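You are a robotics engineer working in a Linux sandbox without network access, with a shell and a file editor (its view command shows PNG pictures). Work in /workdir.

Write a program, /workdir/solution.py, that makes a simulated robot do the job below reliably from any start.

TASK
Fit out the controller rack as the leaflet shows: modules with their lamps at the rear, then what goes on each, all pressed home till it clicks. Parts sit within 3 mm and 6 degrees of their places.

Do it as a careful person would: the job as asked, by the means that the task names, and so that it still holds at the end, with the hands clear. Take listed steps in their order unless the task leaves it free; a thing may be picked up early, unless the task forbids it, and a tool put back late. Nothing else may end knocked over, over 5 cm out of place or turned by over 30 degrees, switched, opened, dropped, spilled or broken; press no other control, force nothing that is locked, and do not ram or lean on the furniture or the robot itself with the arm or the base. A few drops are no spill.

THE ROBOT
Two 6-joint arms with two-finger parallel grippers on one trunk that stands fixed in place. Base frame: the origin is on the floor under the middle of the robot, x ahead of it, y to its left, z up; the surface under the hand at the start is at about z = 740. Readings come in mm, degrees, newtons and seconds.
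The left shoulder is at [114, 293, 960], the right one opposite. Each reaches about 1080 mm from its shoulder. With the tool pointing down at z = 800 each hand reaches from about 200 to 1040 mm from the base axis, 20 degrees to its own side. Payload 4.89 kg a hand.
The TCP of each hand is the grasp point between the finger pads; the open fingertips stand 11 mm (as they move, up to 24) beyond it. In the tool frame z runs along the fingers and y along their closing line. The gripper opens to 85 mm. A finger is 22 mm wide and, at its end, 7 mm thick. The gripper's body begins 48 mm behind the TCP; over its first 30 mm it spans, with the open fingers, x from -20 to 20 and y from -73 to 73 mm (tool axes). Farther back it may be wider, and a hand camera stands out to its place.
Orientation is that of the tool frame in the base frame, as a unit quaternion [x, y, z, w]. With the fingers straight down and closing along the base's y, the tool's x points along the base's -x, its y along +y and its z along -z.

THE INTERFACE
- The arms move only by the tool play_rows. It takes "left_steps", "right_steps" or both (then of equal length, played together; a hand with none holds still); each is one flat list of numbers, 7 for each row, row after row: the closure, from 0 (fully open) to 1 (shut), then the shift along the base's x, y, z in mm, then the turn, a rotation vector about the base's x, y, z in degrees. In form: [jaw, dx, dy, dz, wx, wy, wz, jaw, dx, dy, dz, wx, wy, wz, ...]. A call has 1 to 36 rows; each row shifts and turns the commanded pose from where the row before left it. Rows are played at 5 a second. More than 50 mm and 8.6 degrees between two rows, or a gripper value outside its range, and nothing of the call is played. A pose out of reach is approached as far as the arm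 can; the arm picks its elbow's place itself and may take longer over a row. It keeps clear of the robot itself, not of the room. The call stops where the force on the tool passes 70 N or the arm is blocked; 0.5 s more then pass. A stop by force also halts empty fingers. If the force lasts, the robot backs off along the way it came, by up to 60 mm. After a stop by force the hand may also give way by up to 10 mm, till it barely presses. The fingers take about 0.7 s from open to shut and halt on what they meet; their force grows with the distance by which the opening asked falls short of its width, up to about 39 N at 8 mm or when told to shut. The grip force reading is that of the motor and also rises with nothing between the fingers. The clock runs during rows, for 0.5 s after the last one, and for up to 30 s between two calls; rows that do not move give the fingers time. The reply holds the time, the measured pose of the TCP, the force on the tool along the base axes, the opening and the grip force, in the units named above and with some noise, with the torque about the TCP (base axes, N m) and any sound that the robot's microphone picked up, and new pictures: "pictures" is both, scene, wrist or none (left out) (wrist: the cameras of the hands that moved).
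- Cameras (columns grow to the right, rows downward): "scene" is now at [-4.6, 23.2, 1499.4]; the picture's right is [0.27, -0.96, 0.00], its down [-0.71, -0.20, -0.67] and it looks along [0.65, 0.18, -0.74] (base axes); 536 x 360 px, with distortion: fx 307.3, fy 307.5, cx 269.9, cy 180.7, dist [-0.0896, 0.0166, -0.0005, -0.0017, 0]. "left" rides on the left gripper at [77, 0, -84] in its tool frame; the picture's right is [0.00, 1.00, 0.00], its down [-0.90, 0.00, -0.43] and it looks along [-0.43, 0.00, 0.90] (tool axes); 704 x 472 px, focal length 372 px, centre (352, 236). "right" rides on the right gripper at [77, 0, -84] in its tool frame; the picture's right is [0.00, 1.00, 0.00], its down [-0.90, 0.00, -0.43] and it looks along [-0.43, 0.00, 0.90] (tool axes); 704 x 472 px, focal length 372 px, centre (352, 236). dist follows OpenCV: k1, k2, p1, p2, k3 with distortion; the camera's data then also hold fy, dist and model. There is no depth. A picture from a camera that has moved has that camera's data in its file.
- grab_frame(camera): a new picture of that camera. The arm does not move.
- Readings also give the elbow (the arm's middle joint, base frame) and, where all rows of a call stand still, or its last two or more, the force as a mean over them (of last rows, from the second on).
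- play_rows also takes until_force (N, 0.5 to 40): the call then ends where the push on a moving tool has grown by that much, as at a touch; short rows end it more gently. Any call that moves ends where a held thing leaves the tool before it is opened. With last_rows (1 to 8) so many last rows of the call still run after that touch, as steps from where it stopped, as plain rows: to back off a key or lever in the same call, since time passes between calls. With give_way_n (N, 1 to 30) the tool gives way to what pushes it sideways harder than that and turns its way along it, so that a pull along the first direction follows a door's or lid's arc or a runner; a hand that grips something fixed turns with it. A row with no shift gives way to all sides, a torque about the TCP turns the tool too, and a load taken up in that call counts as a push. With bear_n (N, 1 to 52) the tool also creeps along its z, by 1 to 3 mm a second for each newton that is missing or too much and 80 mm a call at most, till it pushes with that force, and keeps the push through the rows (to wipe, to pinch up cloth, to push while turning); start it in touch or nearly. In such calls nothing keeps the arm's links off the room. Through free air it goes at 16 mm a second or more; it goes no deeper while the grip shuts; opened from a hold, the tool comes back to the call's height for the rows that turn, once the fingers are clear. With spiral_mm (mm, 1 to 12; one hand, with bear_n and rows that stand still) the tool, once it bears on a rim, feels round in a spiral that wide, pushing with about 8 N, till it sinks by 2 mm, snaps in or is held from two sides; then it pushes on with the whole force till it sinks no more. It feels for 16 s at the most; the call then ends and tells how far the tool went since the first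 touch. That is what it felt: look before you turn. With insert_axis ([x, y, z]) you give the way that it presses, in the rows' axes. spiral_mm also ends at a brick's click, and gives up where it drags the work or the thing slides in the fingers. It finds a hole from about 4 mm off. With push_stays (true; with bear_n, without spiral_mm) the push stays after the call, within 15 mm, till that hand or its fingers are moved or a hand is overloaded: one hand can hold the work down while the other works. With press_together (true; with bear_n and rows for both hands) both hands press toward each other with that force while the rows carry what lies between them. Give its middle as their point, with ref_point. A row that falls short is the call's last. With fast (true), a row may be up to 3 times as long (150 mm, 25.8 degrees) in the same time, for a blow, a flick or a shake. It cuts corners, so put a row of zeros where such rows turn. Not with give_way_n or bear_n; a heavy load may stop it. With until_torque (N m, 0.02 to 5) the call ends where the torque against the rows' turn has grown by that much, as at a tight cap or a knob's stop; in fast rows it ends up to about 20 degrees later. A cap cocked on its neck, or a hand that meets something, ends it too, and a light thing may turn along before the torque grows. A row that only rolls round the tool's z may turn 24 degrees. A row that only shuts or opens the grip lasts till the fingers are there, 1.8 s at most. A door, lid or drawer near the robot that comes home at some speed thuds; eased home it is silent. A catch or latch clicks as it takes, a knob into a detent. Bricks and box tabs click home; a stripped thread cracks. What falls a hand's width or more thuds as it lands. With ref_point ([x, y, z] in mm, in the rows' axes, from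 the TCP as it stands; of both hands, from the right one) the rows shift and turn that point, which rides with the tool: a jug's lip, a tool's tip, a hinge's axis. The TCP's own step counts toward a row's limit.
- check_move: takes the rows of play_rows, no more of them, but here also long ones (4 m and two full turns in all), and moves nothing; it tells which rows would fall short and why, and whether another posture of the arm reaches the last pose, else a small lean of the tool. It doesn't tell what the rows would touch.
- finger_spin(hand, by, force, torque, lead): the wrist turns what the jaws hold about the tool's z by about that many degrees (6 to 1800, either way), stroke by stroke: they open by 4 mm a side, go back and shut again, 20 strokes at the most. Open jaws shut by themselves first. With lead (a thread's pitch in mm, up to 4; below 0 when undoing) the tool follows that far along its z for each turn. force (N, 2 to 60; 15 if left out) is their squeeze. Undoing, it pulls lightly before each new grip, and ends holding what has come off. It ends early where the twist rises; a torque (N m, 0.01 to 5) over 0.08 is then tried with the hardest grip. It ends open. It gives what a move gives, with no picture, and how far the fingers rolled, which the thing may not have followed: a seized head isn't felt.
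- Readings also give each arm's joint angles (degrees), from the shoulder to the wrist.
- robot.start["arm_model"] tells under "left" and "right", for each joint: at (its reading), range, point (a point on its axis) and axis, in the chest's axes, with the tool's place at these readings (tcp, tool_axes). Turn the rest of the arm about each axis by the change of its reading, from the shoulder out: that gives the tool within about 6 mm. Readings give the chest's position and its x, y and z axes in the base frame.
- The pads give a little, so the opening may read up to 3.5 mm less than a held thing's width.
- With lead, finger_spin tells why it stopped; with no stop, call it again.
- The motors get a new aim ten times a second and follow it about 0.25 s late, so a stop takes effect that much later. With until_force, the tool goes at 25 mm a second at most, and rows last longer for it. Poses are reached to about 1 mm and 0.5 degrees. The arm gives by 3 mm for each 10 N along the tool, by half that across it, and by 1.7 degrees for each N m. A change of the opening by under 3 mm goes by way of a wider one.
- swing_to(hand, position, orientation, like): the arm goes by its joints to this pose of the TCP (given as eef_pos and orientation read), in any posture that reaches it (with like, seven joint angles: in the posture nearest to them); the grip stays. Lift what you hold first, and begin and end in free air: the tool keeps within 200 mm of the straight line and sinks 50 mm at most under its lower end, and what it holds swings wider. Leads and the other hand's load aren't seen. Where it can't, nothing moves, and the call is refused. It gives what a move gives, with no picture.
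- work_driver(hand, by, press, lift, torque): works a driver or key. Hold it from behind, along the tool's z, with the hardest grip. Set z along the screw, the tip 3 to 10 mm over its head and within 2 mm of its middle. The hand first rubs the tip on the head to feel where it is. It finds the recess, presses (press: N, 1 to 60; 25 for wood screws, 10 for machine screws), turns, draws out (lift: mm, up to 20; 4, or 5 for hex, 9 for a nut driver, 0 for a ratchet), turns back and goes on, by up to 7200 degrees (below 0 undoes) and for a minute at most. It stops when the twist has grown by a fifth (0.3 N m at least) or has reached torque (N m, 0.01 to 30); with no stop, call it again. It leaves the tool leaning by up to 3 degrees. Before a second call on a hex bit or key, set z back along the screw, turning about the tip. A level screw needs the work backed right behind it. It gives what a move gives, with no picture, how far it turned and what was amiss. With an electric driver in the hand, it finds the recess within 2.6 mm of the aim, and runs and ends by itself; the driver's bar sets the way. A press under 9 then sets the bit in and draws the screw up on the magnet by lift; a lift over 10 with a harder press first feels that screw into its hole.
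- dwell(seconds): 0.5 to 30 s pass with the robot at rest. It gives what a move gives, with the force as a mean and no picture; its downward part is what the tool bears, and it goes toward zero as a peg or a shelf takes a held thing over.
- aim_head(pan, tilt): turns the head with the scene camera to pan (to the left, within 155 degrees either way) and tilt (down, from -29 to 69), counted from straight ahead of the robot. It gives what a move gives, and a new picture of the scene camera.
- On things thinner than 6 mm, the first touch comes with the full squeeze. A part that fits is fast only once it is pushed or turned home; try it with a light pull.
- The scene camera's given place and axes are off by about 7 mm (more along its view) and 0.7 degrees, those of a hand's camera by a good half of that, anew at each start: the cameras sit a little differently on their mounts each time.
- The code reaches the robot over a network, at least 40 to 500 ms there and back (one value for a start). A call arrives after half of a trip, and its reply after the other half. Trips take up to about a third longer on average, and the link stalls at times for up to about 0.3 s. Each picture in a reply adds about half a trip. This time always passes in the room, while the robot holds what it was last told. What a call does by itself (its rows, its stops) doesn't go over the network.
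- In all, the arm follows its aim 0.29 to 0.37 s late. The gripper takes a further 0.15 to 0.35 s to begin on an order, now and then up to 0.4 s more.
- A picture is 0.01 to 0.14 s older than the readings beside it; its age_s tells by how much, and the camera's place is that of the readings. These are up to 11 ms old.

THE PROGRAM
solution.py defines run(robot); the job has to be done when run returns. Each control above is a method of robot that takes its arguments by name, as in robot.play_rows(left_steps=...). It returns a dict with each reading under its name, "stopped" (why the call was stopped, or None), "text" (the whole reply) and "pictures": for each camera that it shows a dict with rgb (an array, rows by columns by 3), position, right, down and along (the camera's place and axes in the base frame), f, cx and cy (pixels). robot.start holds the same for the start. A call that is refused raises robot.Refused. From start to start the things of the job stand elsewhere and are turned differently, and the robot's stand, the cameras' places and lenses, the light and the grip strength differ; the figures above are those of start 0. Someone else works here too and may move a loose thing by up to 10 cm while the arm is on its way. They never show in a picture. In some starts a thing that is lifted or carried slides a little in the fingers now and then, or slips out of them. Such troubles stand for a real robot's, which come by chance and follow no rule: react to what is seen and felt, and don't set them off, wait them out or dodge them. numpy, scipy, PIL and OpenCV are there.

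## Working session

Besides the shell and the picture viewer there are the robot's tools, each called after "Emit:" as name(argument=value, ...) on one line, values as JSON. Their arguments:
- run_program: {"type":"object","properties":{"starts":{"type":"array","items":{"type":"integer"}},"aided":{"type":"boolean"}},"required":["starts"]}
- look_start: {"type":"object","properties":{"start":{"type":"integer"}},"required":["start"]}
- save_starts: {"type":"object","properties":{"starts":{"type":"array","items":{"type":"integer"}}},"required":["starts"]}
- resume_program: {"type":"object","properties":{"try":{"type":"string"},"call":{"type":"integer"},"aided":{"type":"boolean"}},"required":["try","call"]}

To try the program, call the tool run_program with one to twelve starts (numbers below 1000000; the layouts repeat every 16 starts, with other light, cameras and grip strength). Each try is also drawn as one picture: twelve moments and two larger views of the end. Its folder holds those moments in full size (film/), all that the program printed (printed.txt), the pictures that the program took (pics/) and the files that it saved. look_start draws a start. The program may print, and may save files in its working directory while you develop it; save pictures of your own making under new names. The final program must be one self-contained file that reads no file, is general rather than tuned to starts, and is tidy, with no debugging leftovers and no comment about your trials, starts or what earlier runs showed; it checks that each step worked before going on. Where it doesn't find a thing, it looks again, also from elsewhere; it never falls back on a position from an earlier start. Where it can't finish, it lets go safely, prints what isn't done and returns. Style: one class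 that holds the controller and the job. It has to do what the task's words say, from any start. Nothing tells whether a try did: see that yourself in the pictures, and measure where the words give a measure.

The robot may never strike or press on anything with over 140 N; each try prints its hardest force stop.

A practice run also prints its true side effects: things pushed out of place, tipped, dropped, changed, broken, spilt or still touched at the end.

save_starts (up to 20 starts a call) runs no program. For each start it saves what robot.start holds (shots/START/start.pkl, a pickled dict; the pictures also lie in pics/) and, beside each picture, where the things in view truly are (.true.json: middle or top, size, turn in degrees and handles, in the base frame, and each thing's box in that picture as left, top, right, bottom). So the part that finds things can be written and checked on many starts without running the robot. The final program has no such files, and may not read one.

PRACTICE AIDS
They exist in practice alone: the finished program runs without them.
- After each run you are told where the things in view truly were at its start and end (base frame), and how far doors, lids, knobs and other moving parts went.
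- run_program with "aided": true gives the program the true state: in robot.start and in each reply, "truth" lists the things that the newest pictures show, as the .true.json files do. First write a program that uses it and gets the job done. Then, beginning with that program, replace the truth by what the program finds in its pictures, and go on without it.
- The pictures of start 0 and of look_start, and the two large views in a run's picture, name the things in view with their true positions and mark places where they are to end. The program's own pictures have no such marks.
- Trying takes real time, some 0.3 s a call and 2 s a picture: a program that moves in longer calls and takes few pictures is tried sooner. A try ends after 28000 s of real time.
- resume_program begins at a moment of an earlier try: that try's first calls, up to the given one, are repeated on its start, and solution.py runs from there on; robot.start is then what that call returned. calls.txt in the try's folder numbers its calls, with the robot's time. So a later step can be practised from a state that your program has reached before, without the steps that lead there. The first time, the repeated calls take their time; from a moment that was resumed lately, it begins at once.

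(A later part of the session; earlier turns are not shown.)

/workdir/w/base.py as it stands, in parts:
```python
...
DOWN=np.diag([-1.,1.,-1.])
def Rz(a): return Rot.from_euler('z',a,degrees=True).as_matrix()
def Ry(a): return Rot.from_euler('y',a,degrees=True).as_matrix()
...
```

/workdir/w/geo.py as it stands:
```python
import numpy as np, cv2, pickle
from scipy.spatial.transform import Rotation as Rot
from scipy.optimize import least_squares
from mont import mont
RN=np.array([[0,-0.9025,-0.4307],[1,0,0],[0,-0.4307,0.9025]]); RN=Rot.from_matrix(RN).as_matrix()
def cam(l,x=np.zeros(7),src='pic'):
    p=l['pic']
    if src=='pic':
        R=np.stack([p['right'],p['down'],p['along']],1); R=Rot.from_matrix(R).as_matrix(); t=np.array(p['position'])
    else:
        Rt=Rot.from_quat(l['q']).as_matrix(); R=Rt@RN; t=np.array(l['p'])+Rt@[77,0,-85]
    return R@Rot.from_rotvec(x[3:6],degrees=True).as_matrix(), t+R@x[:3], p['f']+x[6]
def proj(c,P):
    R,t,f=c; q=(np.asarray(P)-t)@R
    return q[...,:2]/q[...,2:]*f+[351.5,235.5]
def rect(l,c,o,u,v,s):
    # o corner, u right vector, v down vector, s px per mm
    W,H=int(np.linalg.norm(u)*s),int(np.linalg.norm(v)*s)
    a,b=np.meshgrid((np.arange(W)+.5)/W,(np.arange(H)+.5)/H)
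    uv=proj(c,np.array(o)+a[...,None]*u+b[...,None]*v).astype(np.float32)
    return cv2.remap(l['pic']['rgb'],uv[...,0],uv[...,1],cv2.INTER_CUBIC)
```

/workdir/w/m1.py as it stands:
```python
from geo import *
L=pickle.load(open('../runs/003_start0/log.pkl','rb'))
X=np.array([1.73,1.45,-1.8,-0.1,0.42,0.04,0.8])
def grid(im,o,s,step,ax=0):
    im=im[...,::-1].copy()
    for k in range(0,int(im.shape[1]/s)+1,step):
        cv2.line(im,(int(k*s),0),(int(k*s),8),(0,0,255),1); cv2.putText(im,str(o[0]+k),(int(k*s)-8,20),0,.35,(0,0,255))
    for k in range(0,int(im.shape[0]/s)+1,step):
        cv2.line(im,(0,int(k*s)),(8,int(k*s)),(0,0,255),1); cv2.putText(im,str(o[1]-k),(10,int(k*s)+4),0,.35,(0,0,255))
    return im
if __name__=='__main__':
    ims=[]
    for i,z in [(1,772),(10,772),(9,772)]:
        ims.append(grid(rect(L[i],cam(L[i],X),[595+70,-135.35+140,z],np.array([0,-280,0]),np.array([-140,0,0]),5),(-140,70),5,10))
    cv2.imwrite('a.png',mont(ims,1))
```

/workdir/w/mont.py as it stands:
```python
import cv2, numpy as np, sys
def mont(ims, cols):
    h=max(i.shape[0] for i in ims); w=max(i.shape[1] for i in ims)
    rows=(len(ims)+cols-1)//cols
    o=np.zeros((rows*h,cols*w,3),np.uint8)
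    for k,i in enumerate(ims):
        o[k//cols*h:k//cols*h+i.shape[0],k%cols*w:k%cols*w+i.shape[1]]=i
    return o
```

Emit:
run_program(starts=[0], aided=true)

```text
start 0: the program ran to its end; ended at 170 s after 82 calls; force stops 0; side effects: pressed on wallx- with the arm or base; picture: runs/006_start0/film.png
truly, at the start (base frame, mm): power module middle [619.0, 304.0, 782.0], turned -132.0 degrees; processor module middle [645.0, 124.0, 782.0], turned 144.0 degrees; input module middle [633.0, 188.0, 782.0], turned -90.0 degrees; output module middle [535.0, 369.0, 782.0], turned -21.0 degrees; analogue module middle [598.0, 36.0, 782.0], turned 108.0 degrees; counter module middle [778.0, 242.0, 774.0], turned 47.0 degrees; power connector middle [505.0, 131.0, 759.0], turned -47.0 degrees; memory cartridge middle [688.0, 1.0, 751.0], turned 148.0 degrees; terminal block middle [682.0, 416.0, 746.0], turned 88.0 degrees; terminal block middle [572.0, 199.0, 759.0], turned -54.0 degrees; terminal block middle [715.0, 206.0, 751.0], turned -42.0 degrees; terminal block middle [425.0, 389.0, 751.0], turned 104.0 degrees; controller rack middle [595.0, -135.0, 756.0], turned -90.0 degrees; controller leaflet middle [843.0, -40.0, 873.0], turned -91.0 degrees; hose plug middle [698.0, 442.0, 746.0], turned 90.0 degrees; hose plug middle [698.0, 478.0, 746.0], turned -90.0 degrees
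truly, at the end (base frame, mm): power module middle [619.0, 304.0, 782.0], turned -132.0 degrees; processor module middle [645.0, 124.0, 782.0], turned 144.0 degrees; input module middle [634.0, 188.0, 782.0], turned -90.0 degrees; output module middle [535.0, 369.0, 782.0], turned -21.0 degrees; analogue module middle [598.0, 36.0, 782.0], turned 108.0 degrees; counter module middle [778.0, 242.0, 774.0], turned 47.0 degrees; power connector middle [506.0, 132.0, 759.0], turned -47.0 degrees; memory cartridge middle [689.0, 2.0, 751.0], turned 148.0 degrees; terminal block middle [460.0, -18.0, 746.0], turned -153.0 degrees; terminal block middle [715.0, 206.0, 751.0], turned -42.0 degrees; terminal block middle [425.0, 389.0, 751.0], turned 104.0 degrees; module board middle [585.0, 210.0, 744.0], turned -90.0 degrees; controller leaflet middle [843.0, -40.0, 873.0], turned -91.0 degrees; controller rack middle [595.0, -135.0, 756.0], turned -90.0 degrees; air hose middle [801.0, 460.0, 743.0]; air hose middle [801.0, 525.0, 743.0]
r [0.8 0.7 1.1] [-0.26  0.02  0.07] F [-1.0, -1.9, 4.5] w 14.0 t 126.3
right at [505.8 131.7 786.7] err [0.8 0.7 1.2] [-0.26  0.02  0.07] F [0.1, 0.2, 0.2] w 28.1 t 128.9
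right at [505.2 131.4 899. ] err [ 0.2  0.4 -1. ] [-0.26  0.02  0.07] F [-0.4, 0.0, -0.1] w 28.1 t 130.5
right at [570.9 199.2 899.5] err [-1.1  0.2 -0.5] [-0.51  0.08  0.22] F [-0.5, -0.2, -0.3] w 28.1 t 132.2
right at [572.  200.8 813.6] err [ 0.   1.8 -0.9] [-0.4   0.11  0.25] F [-0.4, 0.7, 0.5] w 27.6 t 133.7
right at [571.7 200.7 784.1] err [-0.3  1.7 -0.4] [-0.4   0.11  0.25] F [-0.4, 0.9, -0.1] w 28.0 t 135.9
right at [571.7 200.7 784. ] err [-0.3  1.7 -0.5] [-0.4   0.11  0.25] F [0.4, -0.6, 0.5] w 12.0 t 138.1
right at [572.1 200.5 899.5] err [ 0.1  1.5 -0.5] [-0.51  0.08  0.25] F [0.0, 0.2, -0.8] w 12.0 t 139.8
right at [4.501e+02 8.000e-01 9.489e+02] err [ 0.1  0.8 -1.1] [-0.34  0.23  0.23] F [0.0, 0.6, -0.4] w 12.0 t 142.0
left at [450.4  58.5 962.5] err [ 0.4  0.3 -0.5] [-0.27  0.02 -0.29] F [-1.2, -0.3, 0.7] w 85.2 t 144.3
right at [4.500e+02 6.000e-01 9.494e+02] err [ 0.   0.6 -0.6] [-0.03  0.41  0.41] F [-0.1, -0.2, 1.0] w 12.0 t 147.0
['stopped', 'text', 'taken', 'truth', 'pictures']
right at [4.505e+02 5.000e-01 9.499e+02] err [ 0.5  0.5 -0.1] [-0.12 -0.16  0.4 ] F [0.5, -0.1, -0.7] w 12.0 t 149.5
['stopped', 'text', 'taken', 'truth', 'pictures']
right at [450.8   1.  949.4] err [ 0.8  1.  -0.6] [-0.57  0.23  0.34] F [0.7, 0.6, 0.2] w 12.0 t 152.8
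STOP stopped in row 12 (right hand): the held thing left the tool; the commanded pose is now the measured one
right at [4.505e+02 9.000e-01 9.492e+02] err [ 0.5  0.9 -0.8] [ -0.21  -0.32 -65.19] F [0.5, 0.7, 0.8] w 0.0 t 155.9
['stopped', 'text', 'taken', 'truth', 'pictures']
right at [4.505e+02 7.000e-01 9.490e+02] err [ 0.  -0.2 -0.2] [-0.34  0.   -0.34] F [-0.4, -0.4, 0.1] w 0.0 t 159.4
STOP stopped in row 7 (left hand): the arm was blocked (forearm on something outside); the commanded pose is now the measured one
left at [449.2 236.9 980.7] err [  -0.8 -183.1  -19.3] [-0.5  -0.38  0.31] F [0.6, 0.4, -0.1] w 85.2 t 162.2
right at [570.9 199.3 899.5] err [-1.1  0.3 -0.5] [-0.33 -0.11 -0.25] F [0.3, -0.3, 0.0] w 0.0 t 164.5
right at [573.  199.7 784.5] err [ 1.   0.7 -1. ] [-0.18 -0.18 -0.36] F [0.1, 0.2, 0.1] w 0.0 t 166.1
right at [573.  199.7 784.6] err [ 1.   0.7 -0.9] [-0.18 -0.18 -0.36] F [0.4, -0.1, -0.8] w 26.8 t 168.4
right at [572.1 200.2 900.1] err [0.1 1.2 0.1] [-0.18 -0.18 -0.36] F [-0.1, -0.2, 0.3] w 26.8 t 170.0
```

```bash
cd /workdir/w; grep -n STOP -A1 ../runs/006_start0/printed.txt | cut -c1-200; python3 -c "
from geo import *
L=pickle.load(open('../runs/006_start0/log.pkl','rb'))
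ims=[cv2.rotate(l['pic']['rgb'][...,::-1],cv2.ROTATE_180) for l in L]
print([l['tag'] for l in L])
cv2.imwrite('a.png',mont([ims[0],ims[1],ims[3],ims[4],ims[5],ims[8]],3))
cv2.imwrite('b.png',mont([cv2.resize(i[130:330,252:452],None,fx=2,fy=2,interpolation=cv2.INTER_CUBIC) for i in ims[10:]],4))
for l in L: print(l['r']['left_joint angles'],l['r']['left_elbow'],l['p'])
"
```

```text
22:STOP stopped in row 5 (left hand): the arm was blocked (forearm on something outside); the commanded pose is now the measured one
23-left at [ 448.7  237.7 1039.5] err [ -1.3 -62.3  39.5] [ 0.02 -0.27 -0.31] F [0.4, 0.0, 0.0] w 85.2 t 42.5
--
39:STOP stopped in row 7 (left hand): the arm was blocked (forearm on something outside); the commanded pose is now the measured one
40-left at [448.4 238.7 981.8] err [  -1.6 -181.3  -18.2] [-0.16 -0.27  0.34] F [-0.3, -0.2, -0.7] w 85.2 t 78.0
--
60:STOP stopped in row 7 (left hand): the arm was blocked (forearm on something outside); the commanded pose is now the measured one
61-left at [435.4 237.7 977.6] err [ -14.6 -182.3  -22.4] [-0.93  0.59 -1.74] F [0.5, 0.3, 0.8] w 85.2 t 122.4
--
78:STOP stopped in row 12 (right hand): the held thing left the tool; the commanded pose is now the measured one
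79-right at [4.505e+02 9.000e-01 9.492e+02] err [ 0.5  0.9 -0.8] [ -0.21  -0.32 -65.19] F [0.5, 0.7, 0.8] w 0.0 t 155.9
--
82:STOP stopped in row 7 (left hand): the arm was blocked (forearm on something outside); the commanded pose is now the measured one
83-left at [449.2 236.9 980.7] err [  -0.8 -183.1  -19.3] [-0.5  -0.38  0.31] F [0.6, 0.4, -0.1] w 85.2 t 162.2
['leaf', 'leaf', 'grip', 'grip', 'grip', 'grip', 'grip', 'grip', 'grip', 'grip', 'part', 'part', 'part', 'part', 'part', 'part', 'part', 'part', 'part', 'part', 'part', 'part']
[-2.0, 42.3, 0.0, 50.1, 92.2, 80.1, -92.2] [345.0, 425.8, 1275.0] [842.7, 271.7, 1019.2]
[-10.3, 21.6, 0.0, 81.8, 110.2, 71.3, -69.2] [216.9, 442.3, 1354.8] [751.2, 330.2, 1048.1]
[-13.7, -13.4, 0.0, 119.7, 84.0, 33.0, -116.0] [-34.8, 390.0, 1372.5] [450.9, 168.2, 1103.4]
[-13.7, -13.4, 0.0, 119.7, 83.9, 33.0, -116.0] [-34.8, 390.0, 1372.5] [450.9, 168.2, 1103.3]
[-13.7, -13.4, 0.0, 119.7, 83.9, 33.0, -116.0] [-34.8, 390.0, 1372.5] [450.9, 168.2, 1103.3]
[-13.7, -13.4, 0.0, 119.7, 83.9, 33.0, -116.0] [-34.8, 390.0, 1372.5] [450.9, 168.2, 1103.3]
[-13.7, -13.4, 0.0, 119.7, 83.9, 33.0, -116.0] [-34.8, 390.0, 1372.5] [450.9, 168.2, 1103.3]
[-13.7, -13.4, 0.0, 119.7, 83.9, 33.0, -116.0] [-34.8, 390.0, 1372.5] [450.9, 168.2, 1103.3]
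[-13.7, -13.4, 0.0, 119.7, 83.9, 33.0, -116.0] [-34.8, 390.0, 1372.5] [450.9, 168.2, 1103.3]
[-13.7, -13.4, 0.0, 119.7, 83.9, 33.0, -116.0] [-34.8, 390.0, 1372.5] [450.9, 168.2, 1103.3]
[2.7, 7.1, 0.0, 134.5, 146.4, 30.1, -84.3] [112.2, 411.8, 1381.9] [449.4, 58.0, 962.5]
[2.7, 7.1, 0.0, 134.5, 146.5, 30.1, -84.3] [112.2, 411.8, 1381.9] [449.4, 57.8, 962.5]
[2.7, 7.1, 0.0, 134.5, 146.5, 30.1, -84.3] [112.2, 411.8, 1381.9] [449.4, 57.8, 962.5]
[2.7, 7.1, 0.0, 134.5, 146.5, 30.1, -84.3] [112.2, 411.8, 1381.9] [449.4, 57.9, 962.5]
[2.5, 6.9, 0.0, 134.6, 146.2, 30.0, -84.6] [109.9, 412.1, 1382.9] [449.4, 59.0, 963.3]
[2.5, 6.9, 0.0, 134.6, 146.2, 30.0, -84.6] [109.9, 412.1, 1382.9] [449.5, 59.1, 963.3]
[2.5, 6.9, 0.0, 134.6, 146.2, 30.0, -84.6] [109.9, 412.1, 1382.9] [449.5, 59.1, 963.4]
[2.5, 6.9, 0.0, 134.6, 146.2, 30.0, -84.6] [109.9, 412.1, 1382.9] [449.5, 59.1, 963.3]
[2.5, 7.1, 0.0, 134.2, 145.3, 29.8, -85.4] [108.0, 408.9, 1382.5] [450.4, 58.5, 962.5]
[2.5, 7.1, 0.0, 134.2, 145.3, 29.8, -85.4] [108.0, 408.9, 1382.5] [450.5, 58.5, 962.6]
[2.5, 7.1, 0.0, 134.2, 145.3, 29.8, -85.4] [108.0, 408.9, 1382.5] [450.5, 58.5, 962.6]
[2.5, 7.1, 0.0, 134.2, 145.3, 29.8, -85.4] [108.0, 408.9, 1382.5] [450.5, 58.5, 962.6]
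```

View /workdir/w/a.png

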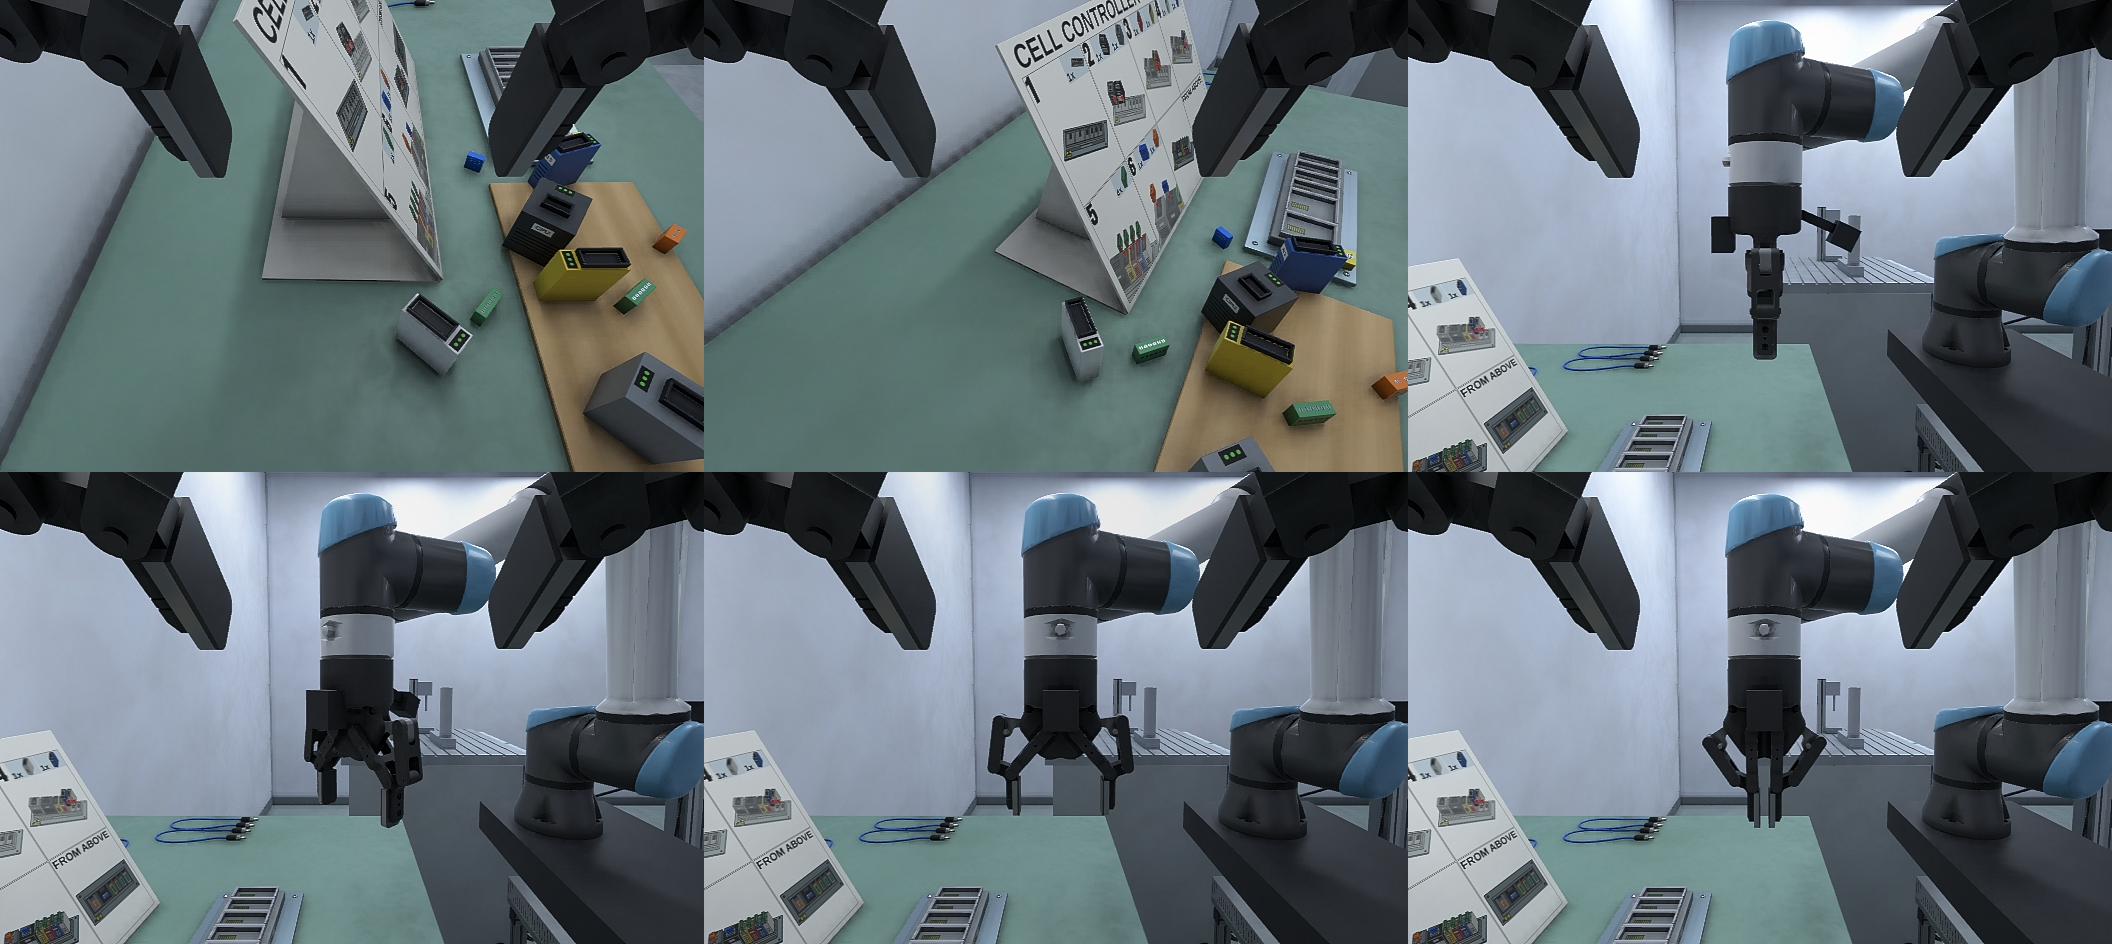

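View /workdir/w/b.png

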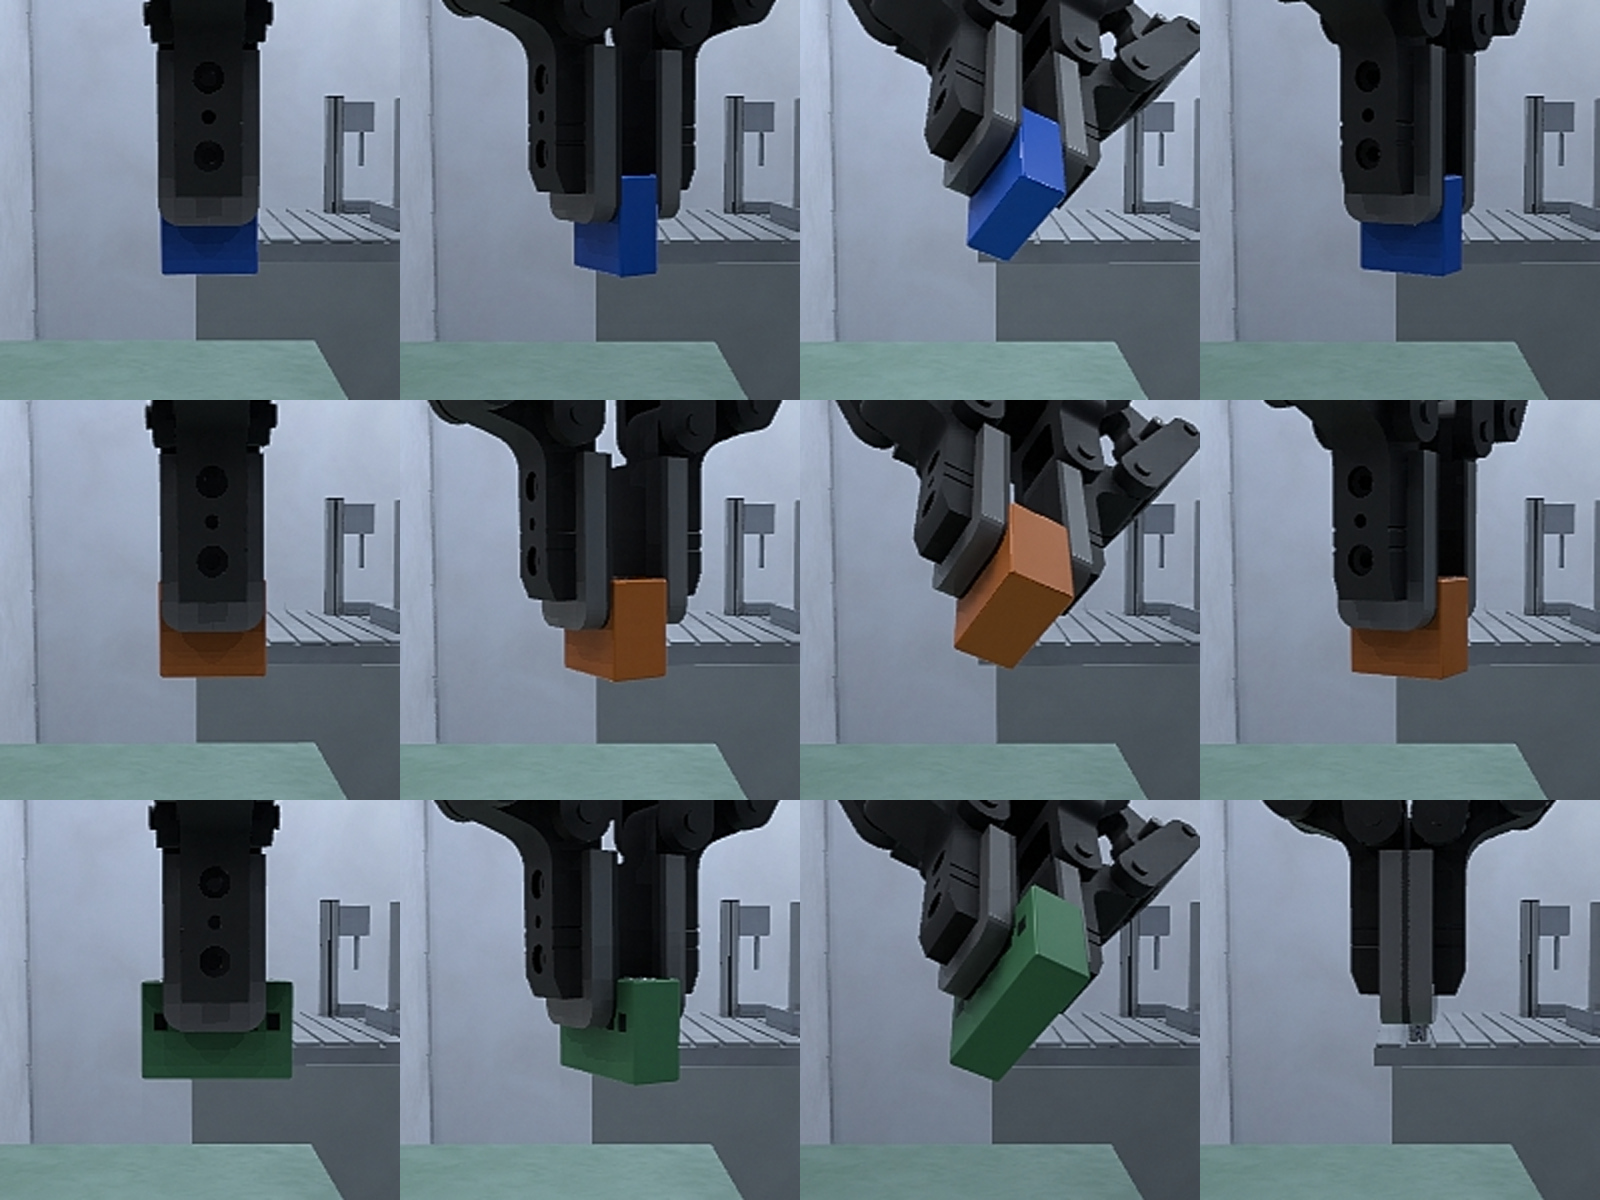

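```bash
cd /workdir/w; cat > m3.py <<'E'
from m1 import *
L=pickle.load(open('../runs/006_start0/log.pkl','rb'))
ims=[]
for i,ax,off in [(3,0,0),(5,1,-15),(6,1,-15),(8,1,-15),(9,1,70)]:
    l=L[i]; p=np.array(l['r']['right_eef_pos']); R=Rot.from_quat(l['r']['right_orientation']).as_matrix()
    u=R[:,ax]; n=R[:,1-ax]
    print(l['r']['right_grip_width'])
    im=rect(l,cam(l,X),p-110*u-170*R[:,2]+off*n,220*u,200*R[:,2],3)
    im=np.clip(im.astype(float)*2,0,255).astype(np.uint8)
    ims.append(grid(im,(-110,170),3,10))
cv2.imwrite('a.png',mont(ims,3))
E
python3 m3.py; python3 - <<'E'
import sys; sys.path.insert(0,'/workdir/w')
import os; os.chdir('/workdir/w')
from m1 import *
L=pickle.load(open('../runs/006_start0/log.pkl','rb'))
def ray(l,u,v):
    R,t,f=cam(l,X); d=R@[(703-u-351.5)/f,(471-v-235.5)/f,1]; return t,d/np.linalg.norm(d)
def tri(o):
    A=np.zeros((3,3));b=np.zeros(3)
    for t,d in o: M=np.eye(3)-np.outer(d,d);A+=M;b+=M@t
    return np.linalg.solve(A,b)
def onz(o,z): t,d=o; return t+d*(z-t[2])/d[2]
print('foot front',tri([ray(L[0],441,279),ray(L[1],1129-704,313)]),onz(ray(L[0],441,279),741))
print('foot rear',tri([ray(L[0],262,277),ray(L[1],996-704,251)]))
print('strut',tri([ray(L[0],283,216),ray(L[1],1037-704,217)]))
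t,d=ray(L[1],998-704,43); print('top',t+d*(171-t[1])/d[1])
print('back wall',onz(ray(L[0],0,462),740),onz(ray(L[0],158,135),740))
L=pickle.load(open('../runs/003_start0/log.pkl','rb'))
print('left wall',onz(ray(L[26],1622-1408,80),740),onz(ray(L[26],1960-1408,33),740))
print('front edge',onz(ray(L[24],0,446),740),onz(ray(L[24],700,448),740))
print('board',onz(ray(L[24],364,101),748), onz(ray(L[27],555,733-472),748),onz(ray(L[15],35,667-472),748),onz(ray(L[15],604,667-472),748))
E
python3 -c "
import json
for s in range(16):
    T={}
    for c in ['scene','left','right']:
        for t in json.load(open(f'../shots/{s}/pics/000_{c}.true.json'))['things']:
            if t['name'] in ('module board','air hose') and s in(1,2): print(t)
"; cat ../runs/006_start0/printed.txt | grep -c .
```

```text
85.1
85.1
55.1
8.4
85.2
foot front [752.26594359 167.53443327 740.12658852] [752.7186398 168.5995882 741.       ]
foot rear [945.34777581 163.11147621 737.33127418]
strut [930.21159346  83.17661696 743.43626222]
top [ 898.27548948  171.         1007.80601151]
back wall [1134.76154176  336.22375297  740.        ] [1129.15242325  -69.78922829  740.        ]
left wall [379.39578864 585.87987889 740.        ] [684.33848622 574.20988405 740.        ]
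front edge [335.27693594 542.18070723 740.        ] [336.81057157 237.78545764 740.        ]
board [495.16462593 383.34773004 748.        ] [495.45698279  35.89131362 748.        ] [672.51217345 382.65225929 748.        ] [672.84465844  35.32367354 748.        ]
{'name': 'module board', 'centre': [735.0, 260.0, 744.0], 'size': [350.0, 180.0, 8.0], 'yaw': -90.0, 'tilt': 0, 'foot_top_z': [740.0, 748.0], 'box': [218, 159, 299, 199]}
{'name': 'module board', 'centre': [735.0, 260.0, 744.0], 'size': [350.0, 180.0, 8.0], 'yaw': -90.0, 'tilt': 0, 'foot_top_z': [740.0, 748.0], 'box': [56, 289, 343, 397]}
{'name': 'module board', 'centre': [735.0, 260.0, 744.0], 'size': [350.0, 180.0, 8.0], 'yaw': -90.0, 'tilt': 0, 'foot_top_z': [740.0, 748.0], 'box': [462, 209, 704, 328]}
{'name': 'module board', 'centre': [685.0, 210.0, 744.0], 'size': [350.0, 180.0, 8.0], 'yaw': -90.0, 'tilt': 0, 'foot_top_z': [740.0, 748.0], 'box': [217, 158, 327, 214]}
{'name': 'module board', 'centre': [685.0, 210.0, 744.0], 'size': [350.0, 180.0, 8.0], 'yaw': -90.0, 'tilt': 0, 'foot_top_z': [740.0, 748.0], 'box': [70, 289, 352, 397]}
{'name': 'module board', 'centre': [685.0, 210.0, 744.0], 'size': [350.0, 180.0, 8.0], 'yaw': -90.0, 'tilt': 0, 'foot_top_z': [740.0, 748.0], 'box': [382, 177, 704, 324]}
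87
```

View /workdir/w/a.png

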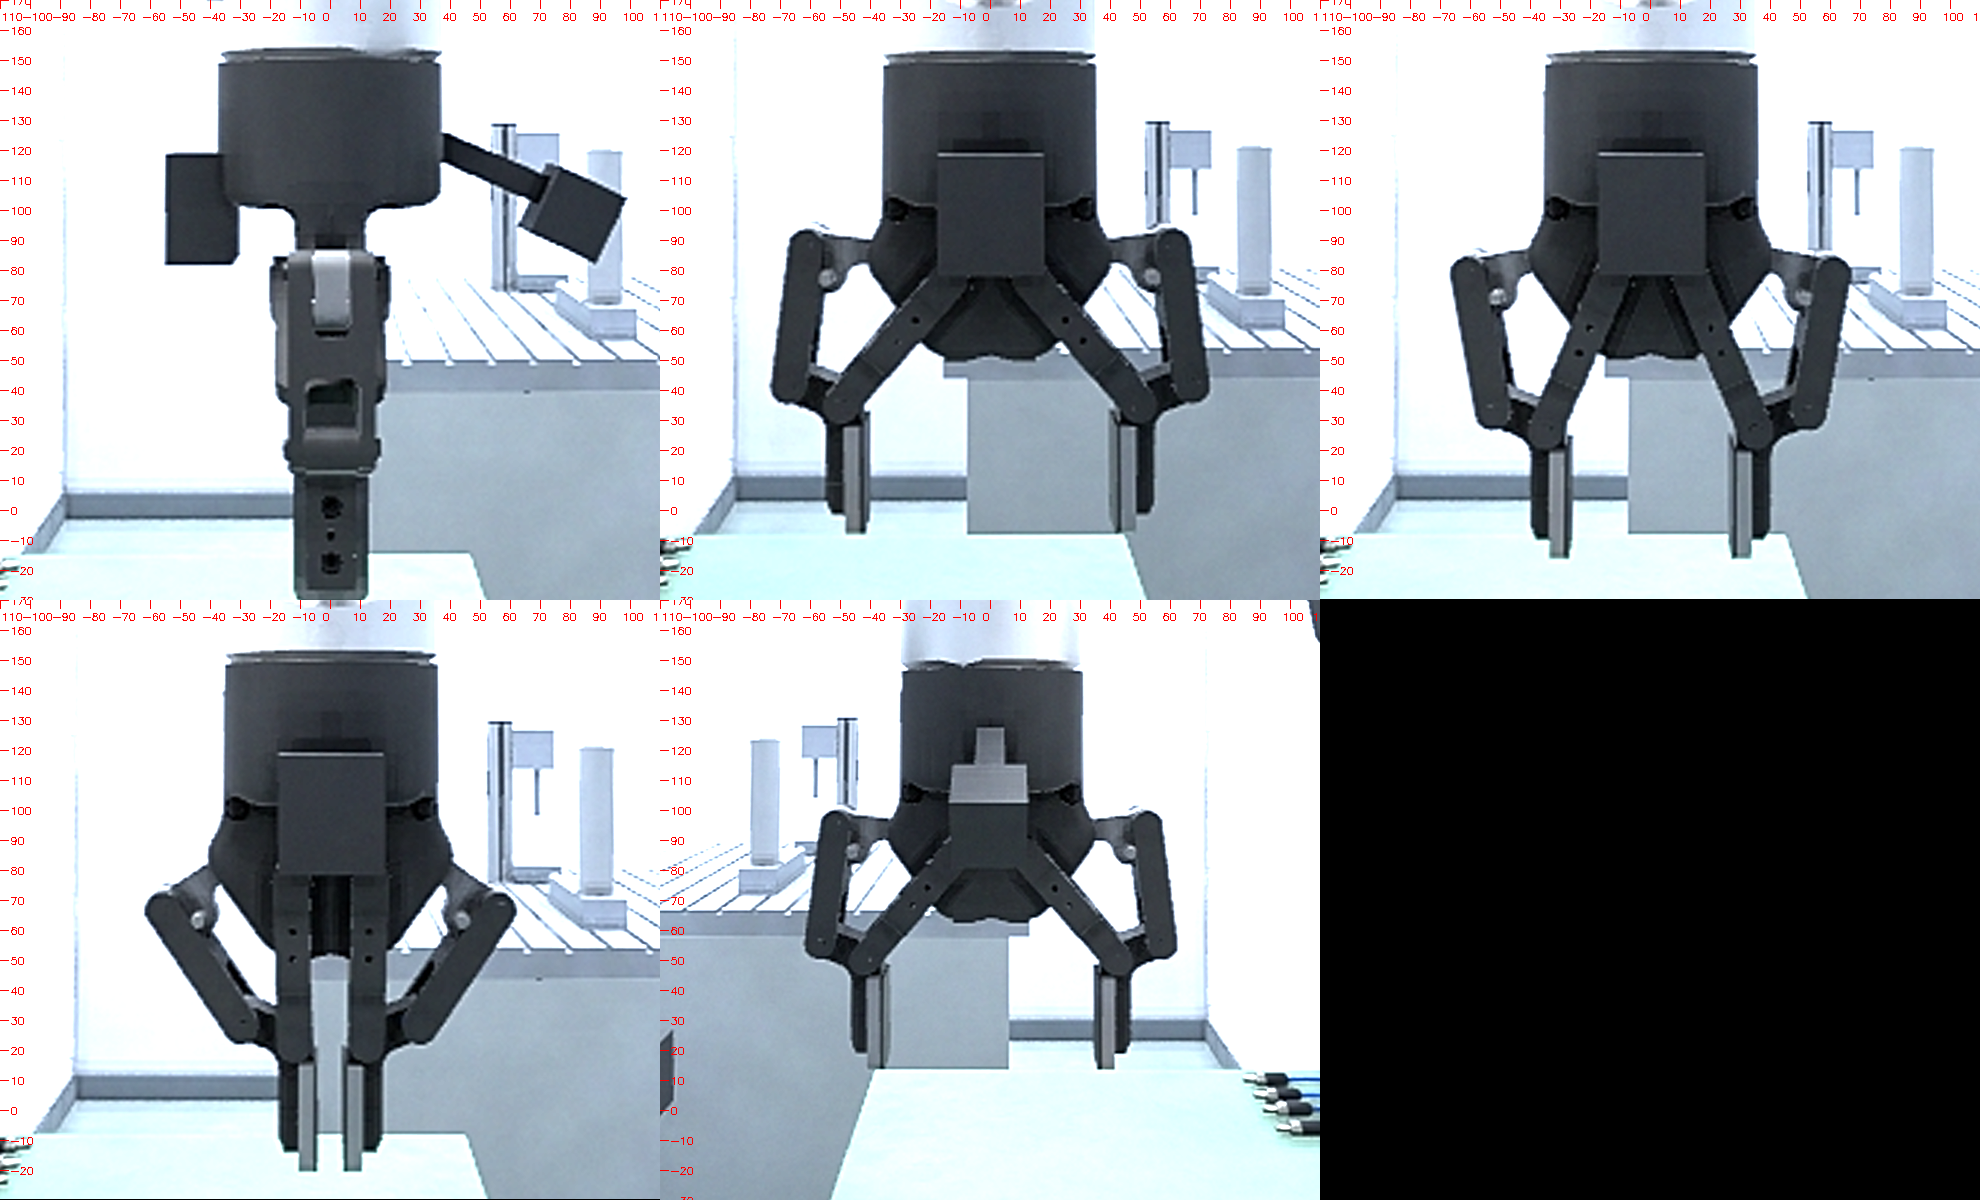

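```bash
cd /workdir/w; cat > ik.py <<'E'
from m1 import *
from base import Rz,Ry,DOWN
def ik(side,p,R):
    W=np.array(p)-242.1*R[:,2]; base=np.array([60,420*side,960]); d=W-base
    az=np.arctan2(d[1],d[0])+side*np.arcsin(134/np.hypot(d[0],d[1]))
    l=np.array([-np.sin(az),np.cos(az),0]); a=np.cross(R[:,2],l); a/=np.linalg.norm(a)
    w1=W-100*a+side*127*l
    return w1,w1+side*15*l,np.degrees(az)
if __name__=='__main__':
  for p in [[448.7,237.7,1039.5],[448.4,238.7,981.8],[435.4,237.7,977.6]]:
    print(ik(1,p,Rz(-90)@Ry(-60)@DOWN))
  print(ik(1,[466.5,448.1,1047.1],DOWN), ik(1,[457.8,456.8,986],DOWN))
  print(ik(1,[552,573,800],DOWN),ik(1,[656,513-0,780],DOWN))
  import json
  for s in [0,3,5,13]:
    d=pickle.load(open(f'../shots/{s}/start.pkl','rb'))
    l=dict(pic=d['pictures']['left'])
    im=rect(l,cam(l),[1100,800,740],np.array([0,-500,0]),np.array([-800,0,0]),1)
    cv2.imwrite(f't{s}.png',grid(im,(-800,1100),1,50))
  cv2.imwrite('a.png',mont([cv2.imread(f't{s}.png') for s in [0,3,5,13]],4))
E
python3 ik.py
```

```text
(array([ 322.29512874,  529.88435239, 1218.35418485]), array([ 316.16039153,  543.57248591, 1218.35418485]), np.float64(24.14093186046245))
(array([ 321.91891861,  530.59713539, 1160.89628228]), array([ 315.74547233,  544.2678545 , 1160.89628228]), np.float64(24.303063246738827))
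(array([ 308.58456362,  528.32077259, 1157.75133283]), array([ 302.23949358,  541.91268512, 1157.75133283]), np.float64(25.02443067906744))
(array([ 324.61813649,  525.55022147, 1289.2       ]), array([ 318.7201068 ,  539.34200329, 1289.2       ]), np.float64(23.15388320867799)) (array([ 313.64519239,  529.93269749, 1228.1       ]), array([ 307.33358987,  543.54018344, 1228.1       ]), np.float64(24.883431495843833))
(array([ 399.56521385,  626.78323133, 1042.1       ]), array([ 391.53913476,  639.45532881, 1042.1       ]), np.float64(32.34879030452951)) (array([ 516.12335837,  594.01558571, 1022.1       ]), array([ 510.57620296,  607.95219458, 1022.1       ]), np.float64(21.703922217658516))
```

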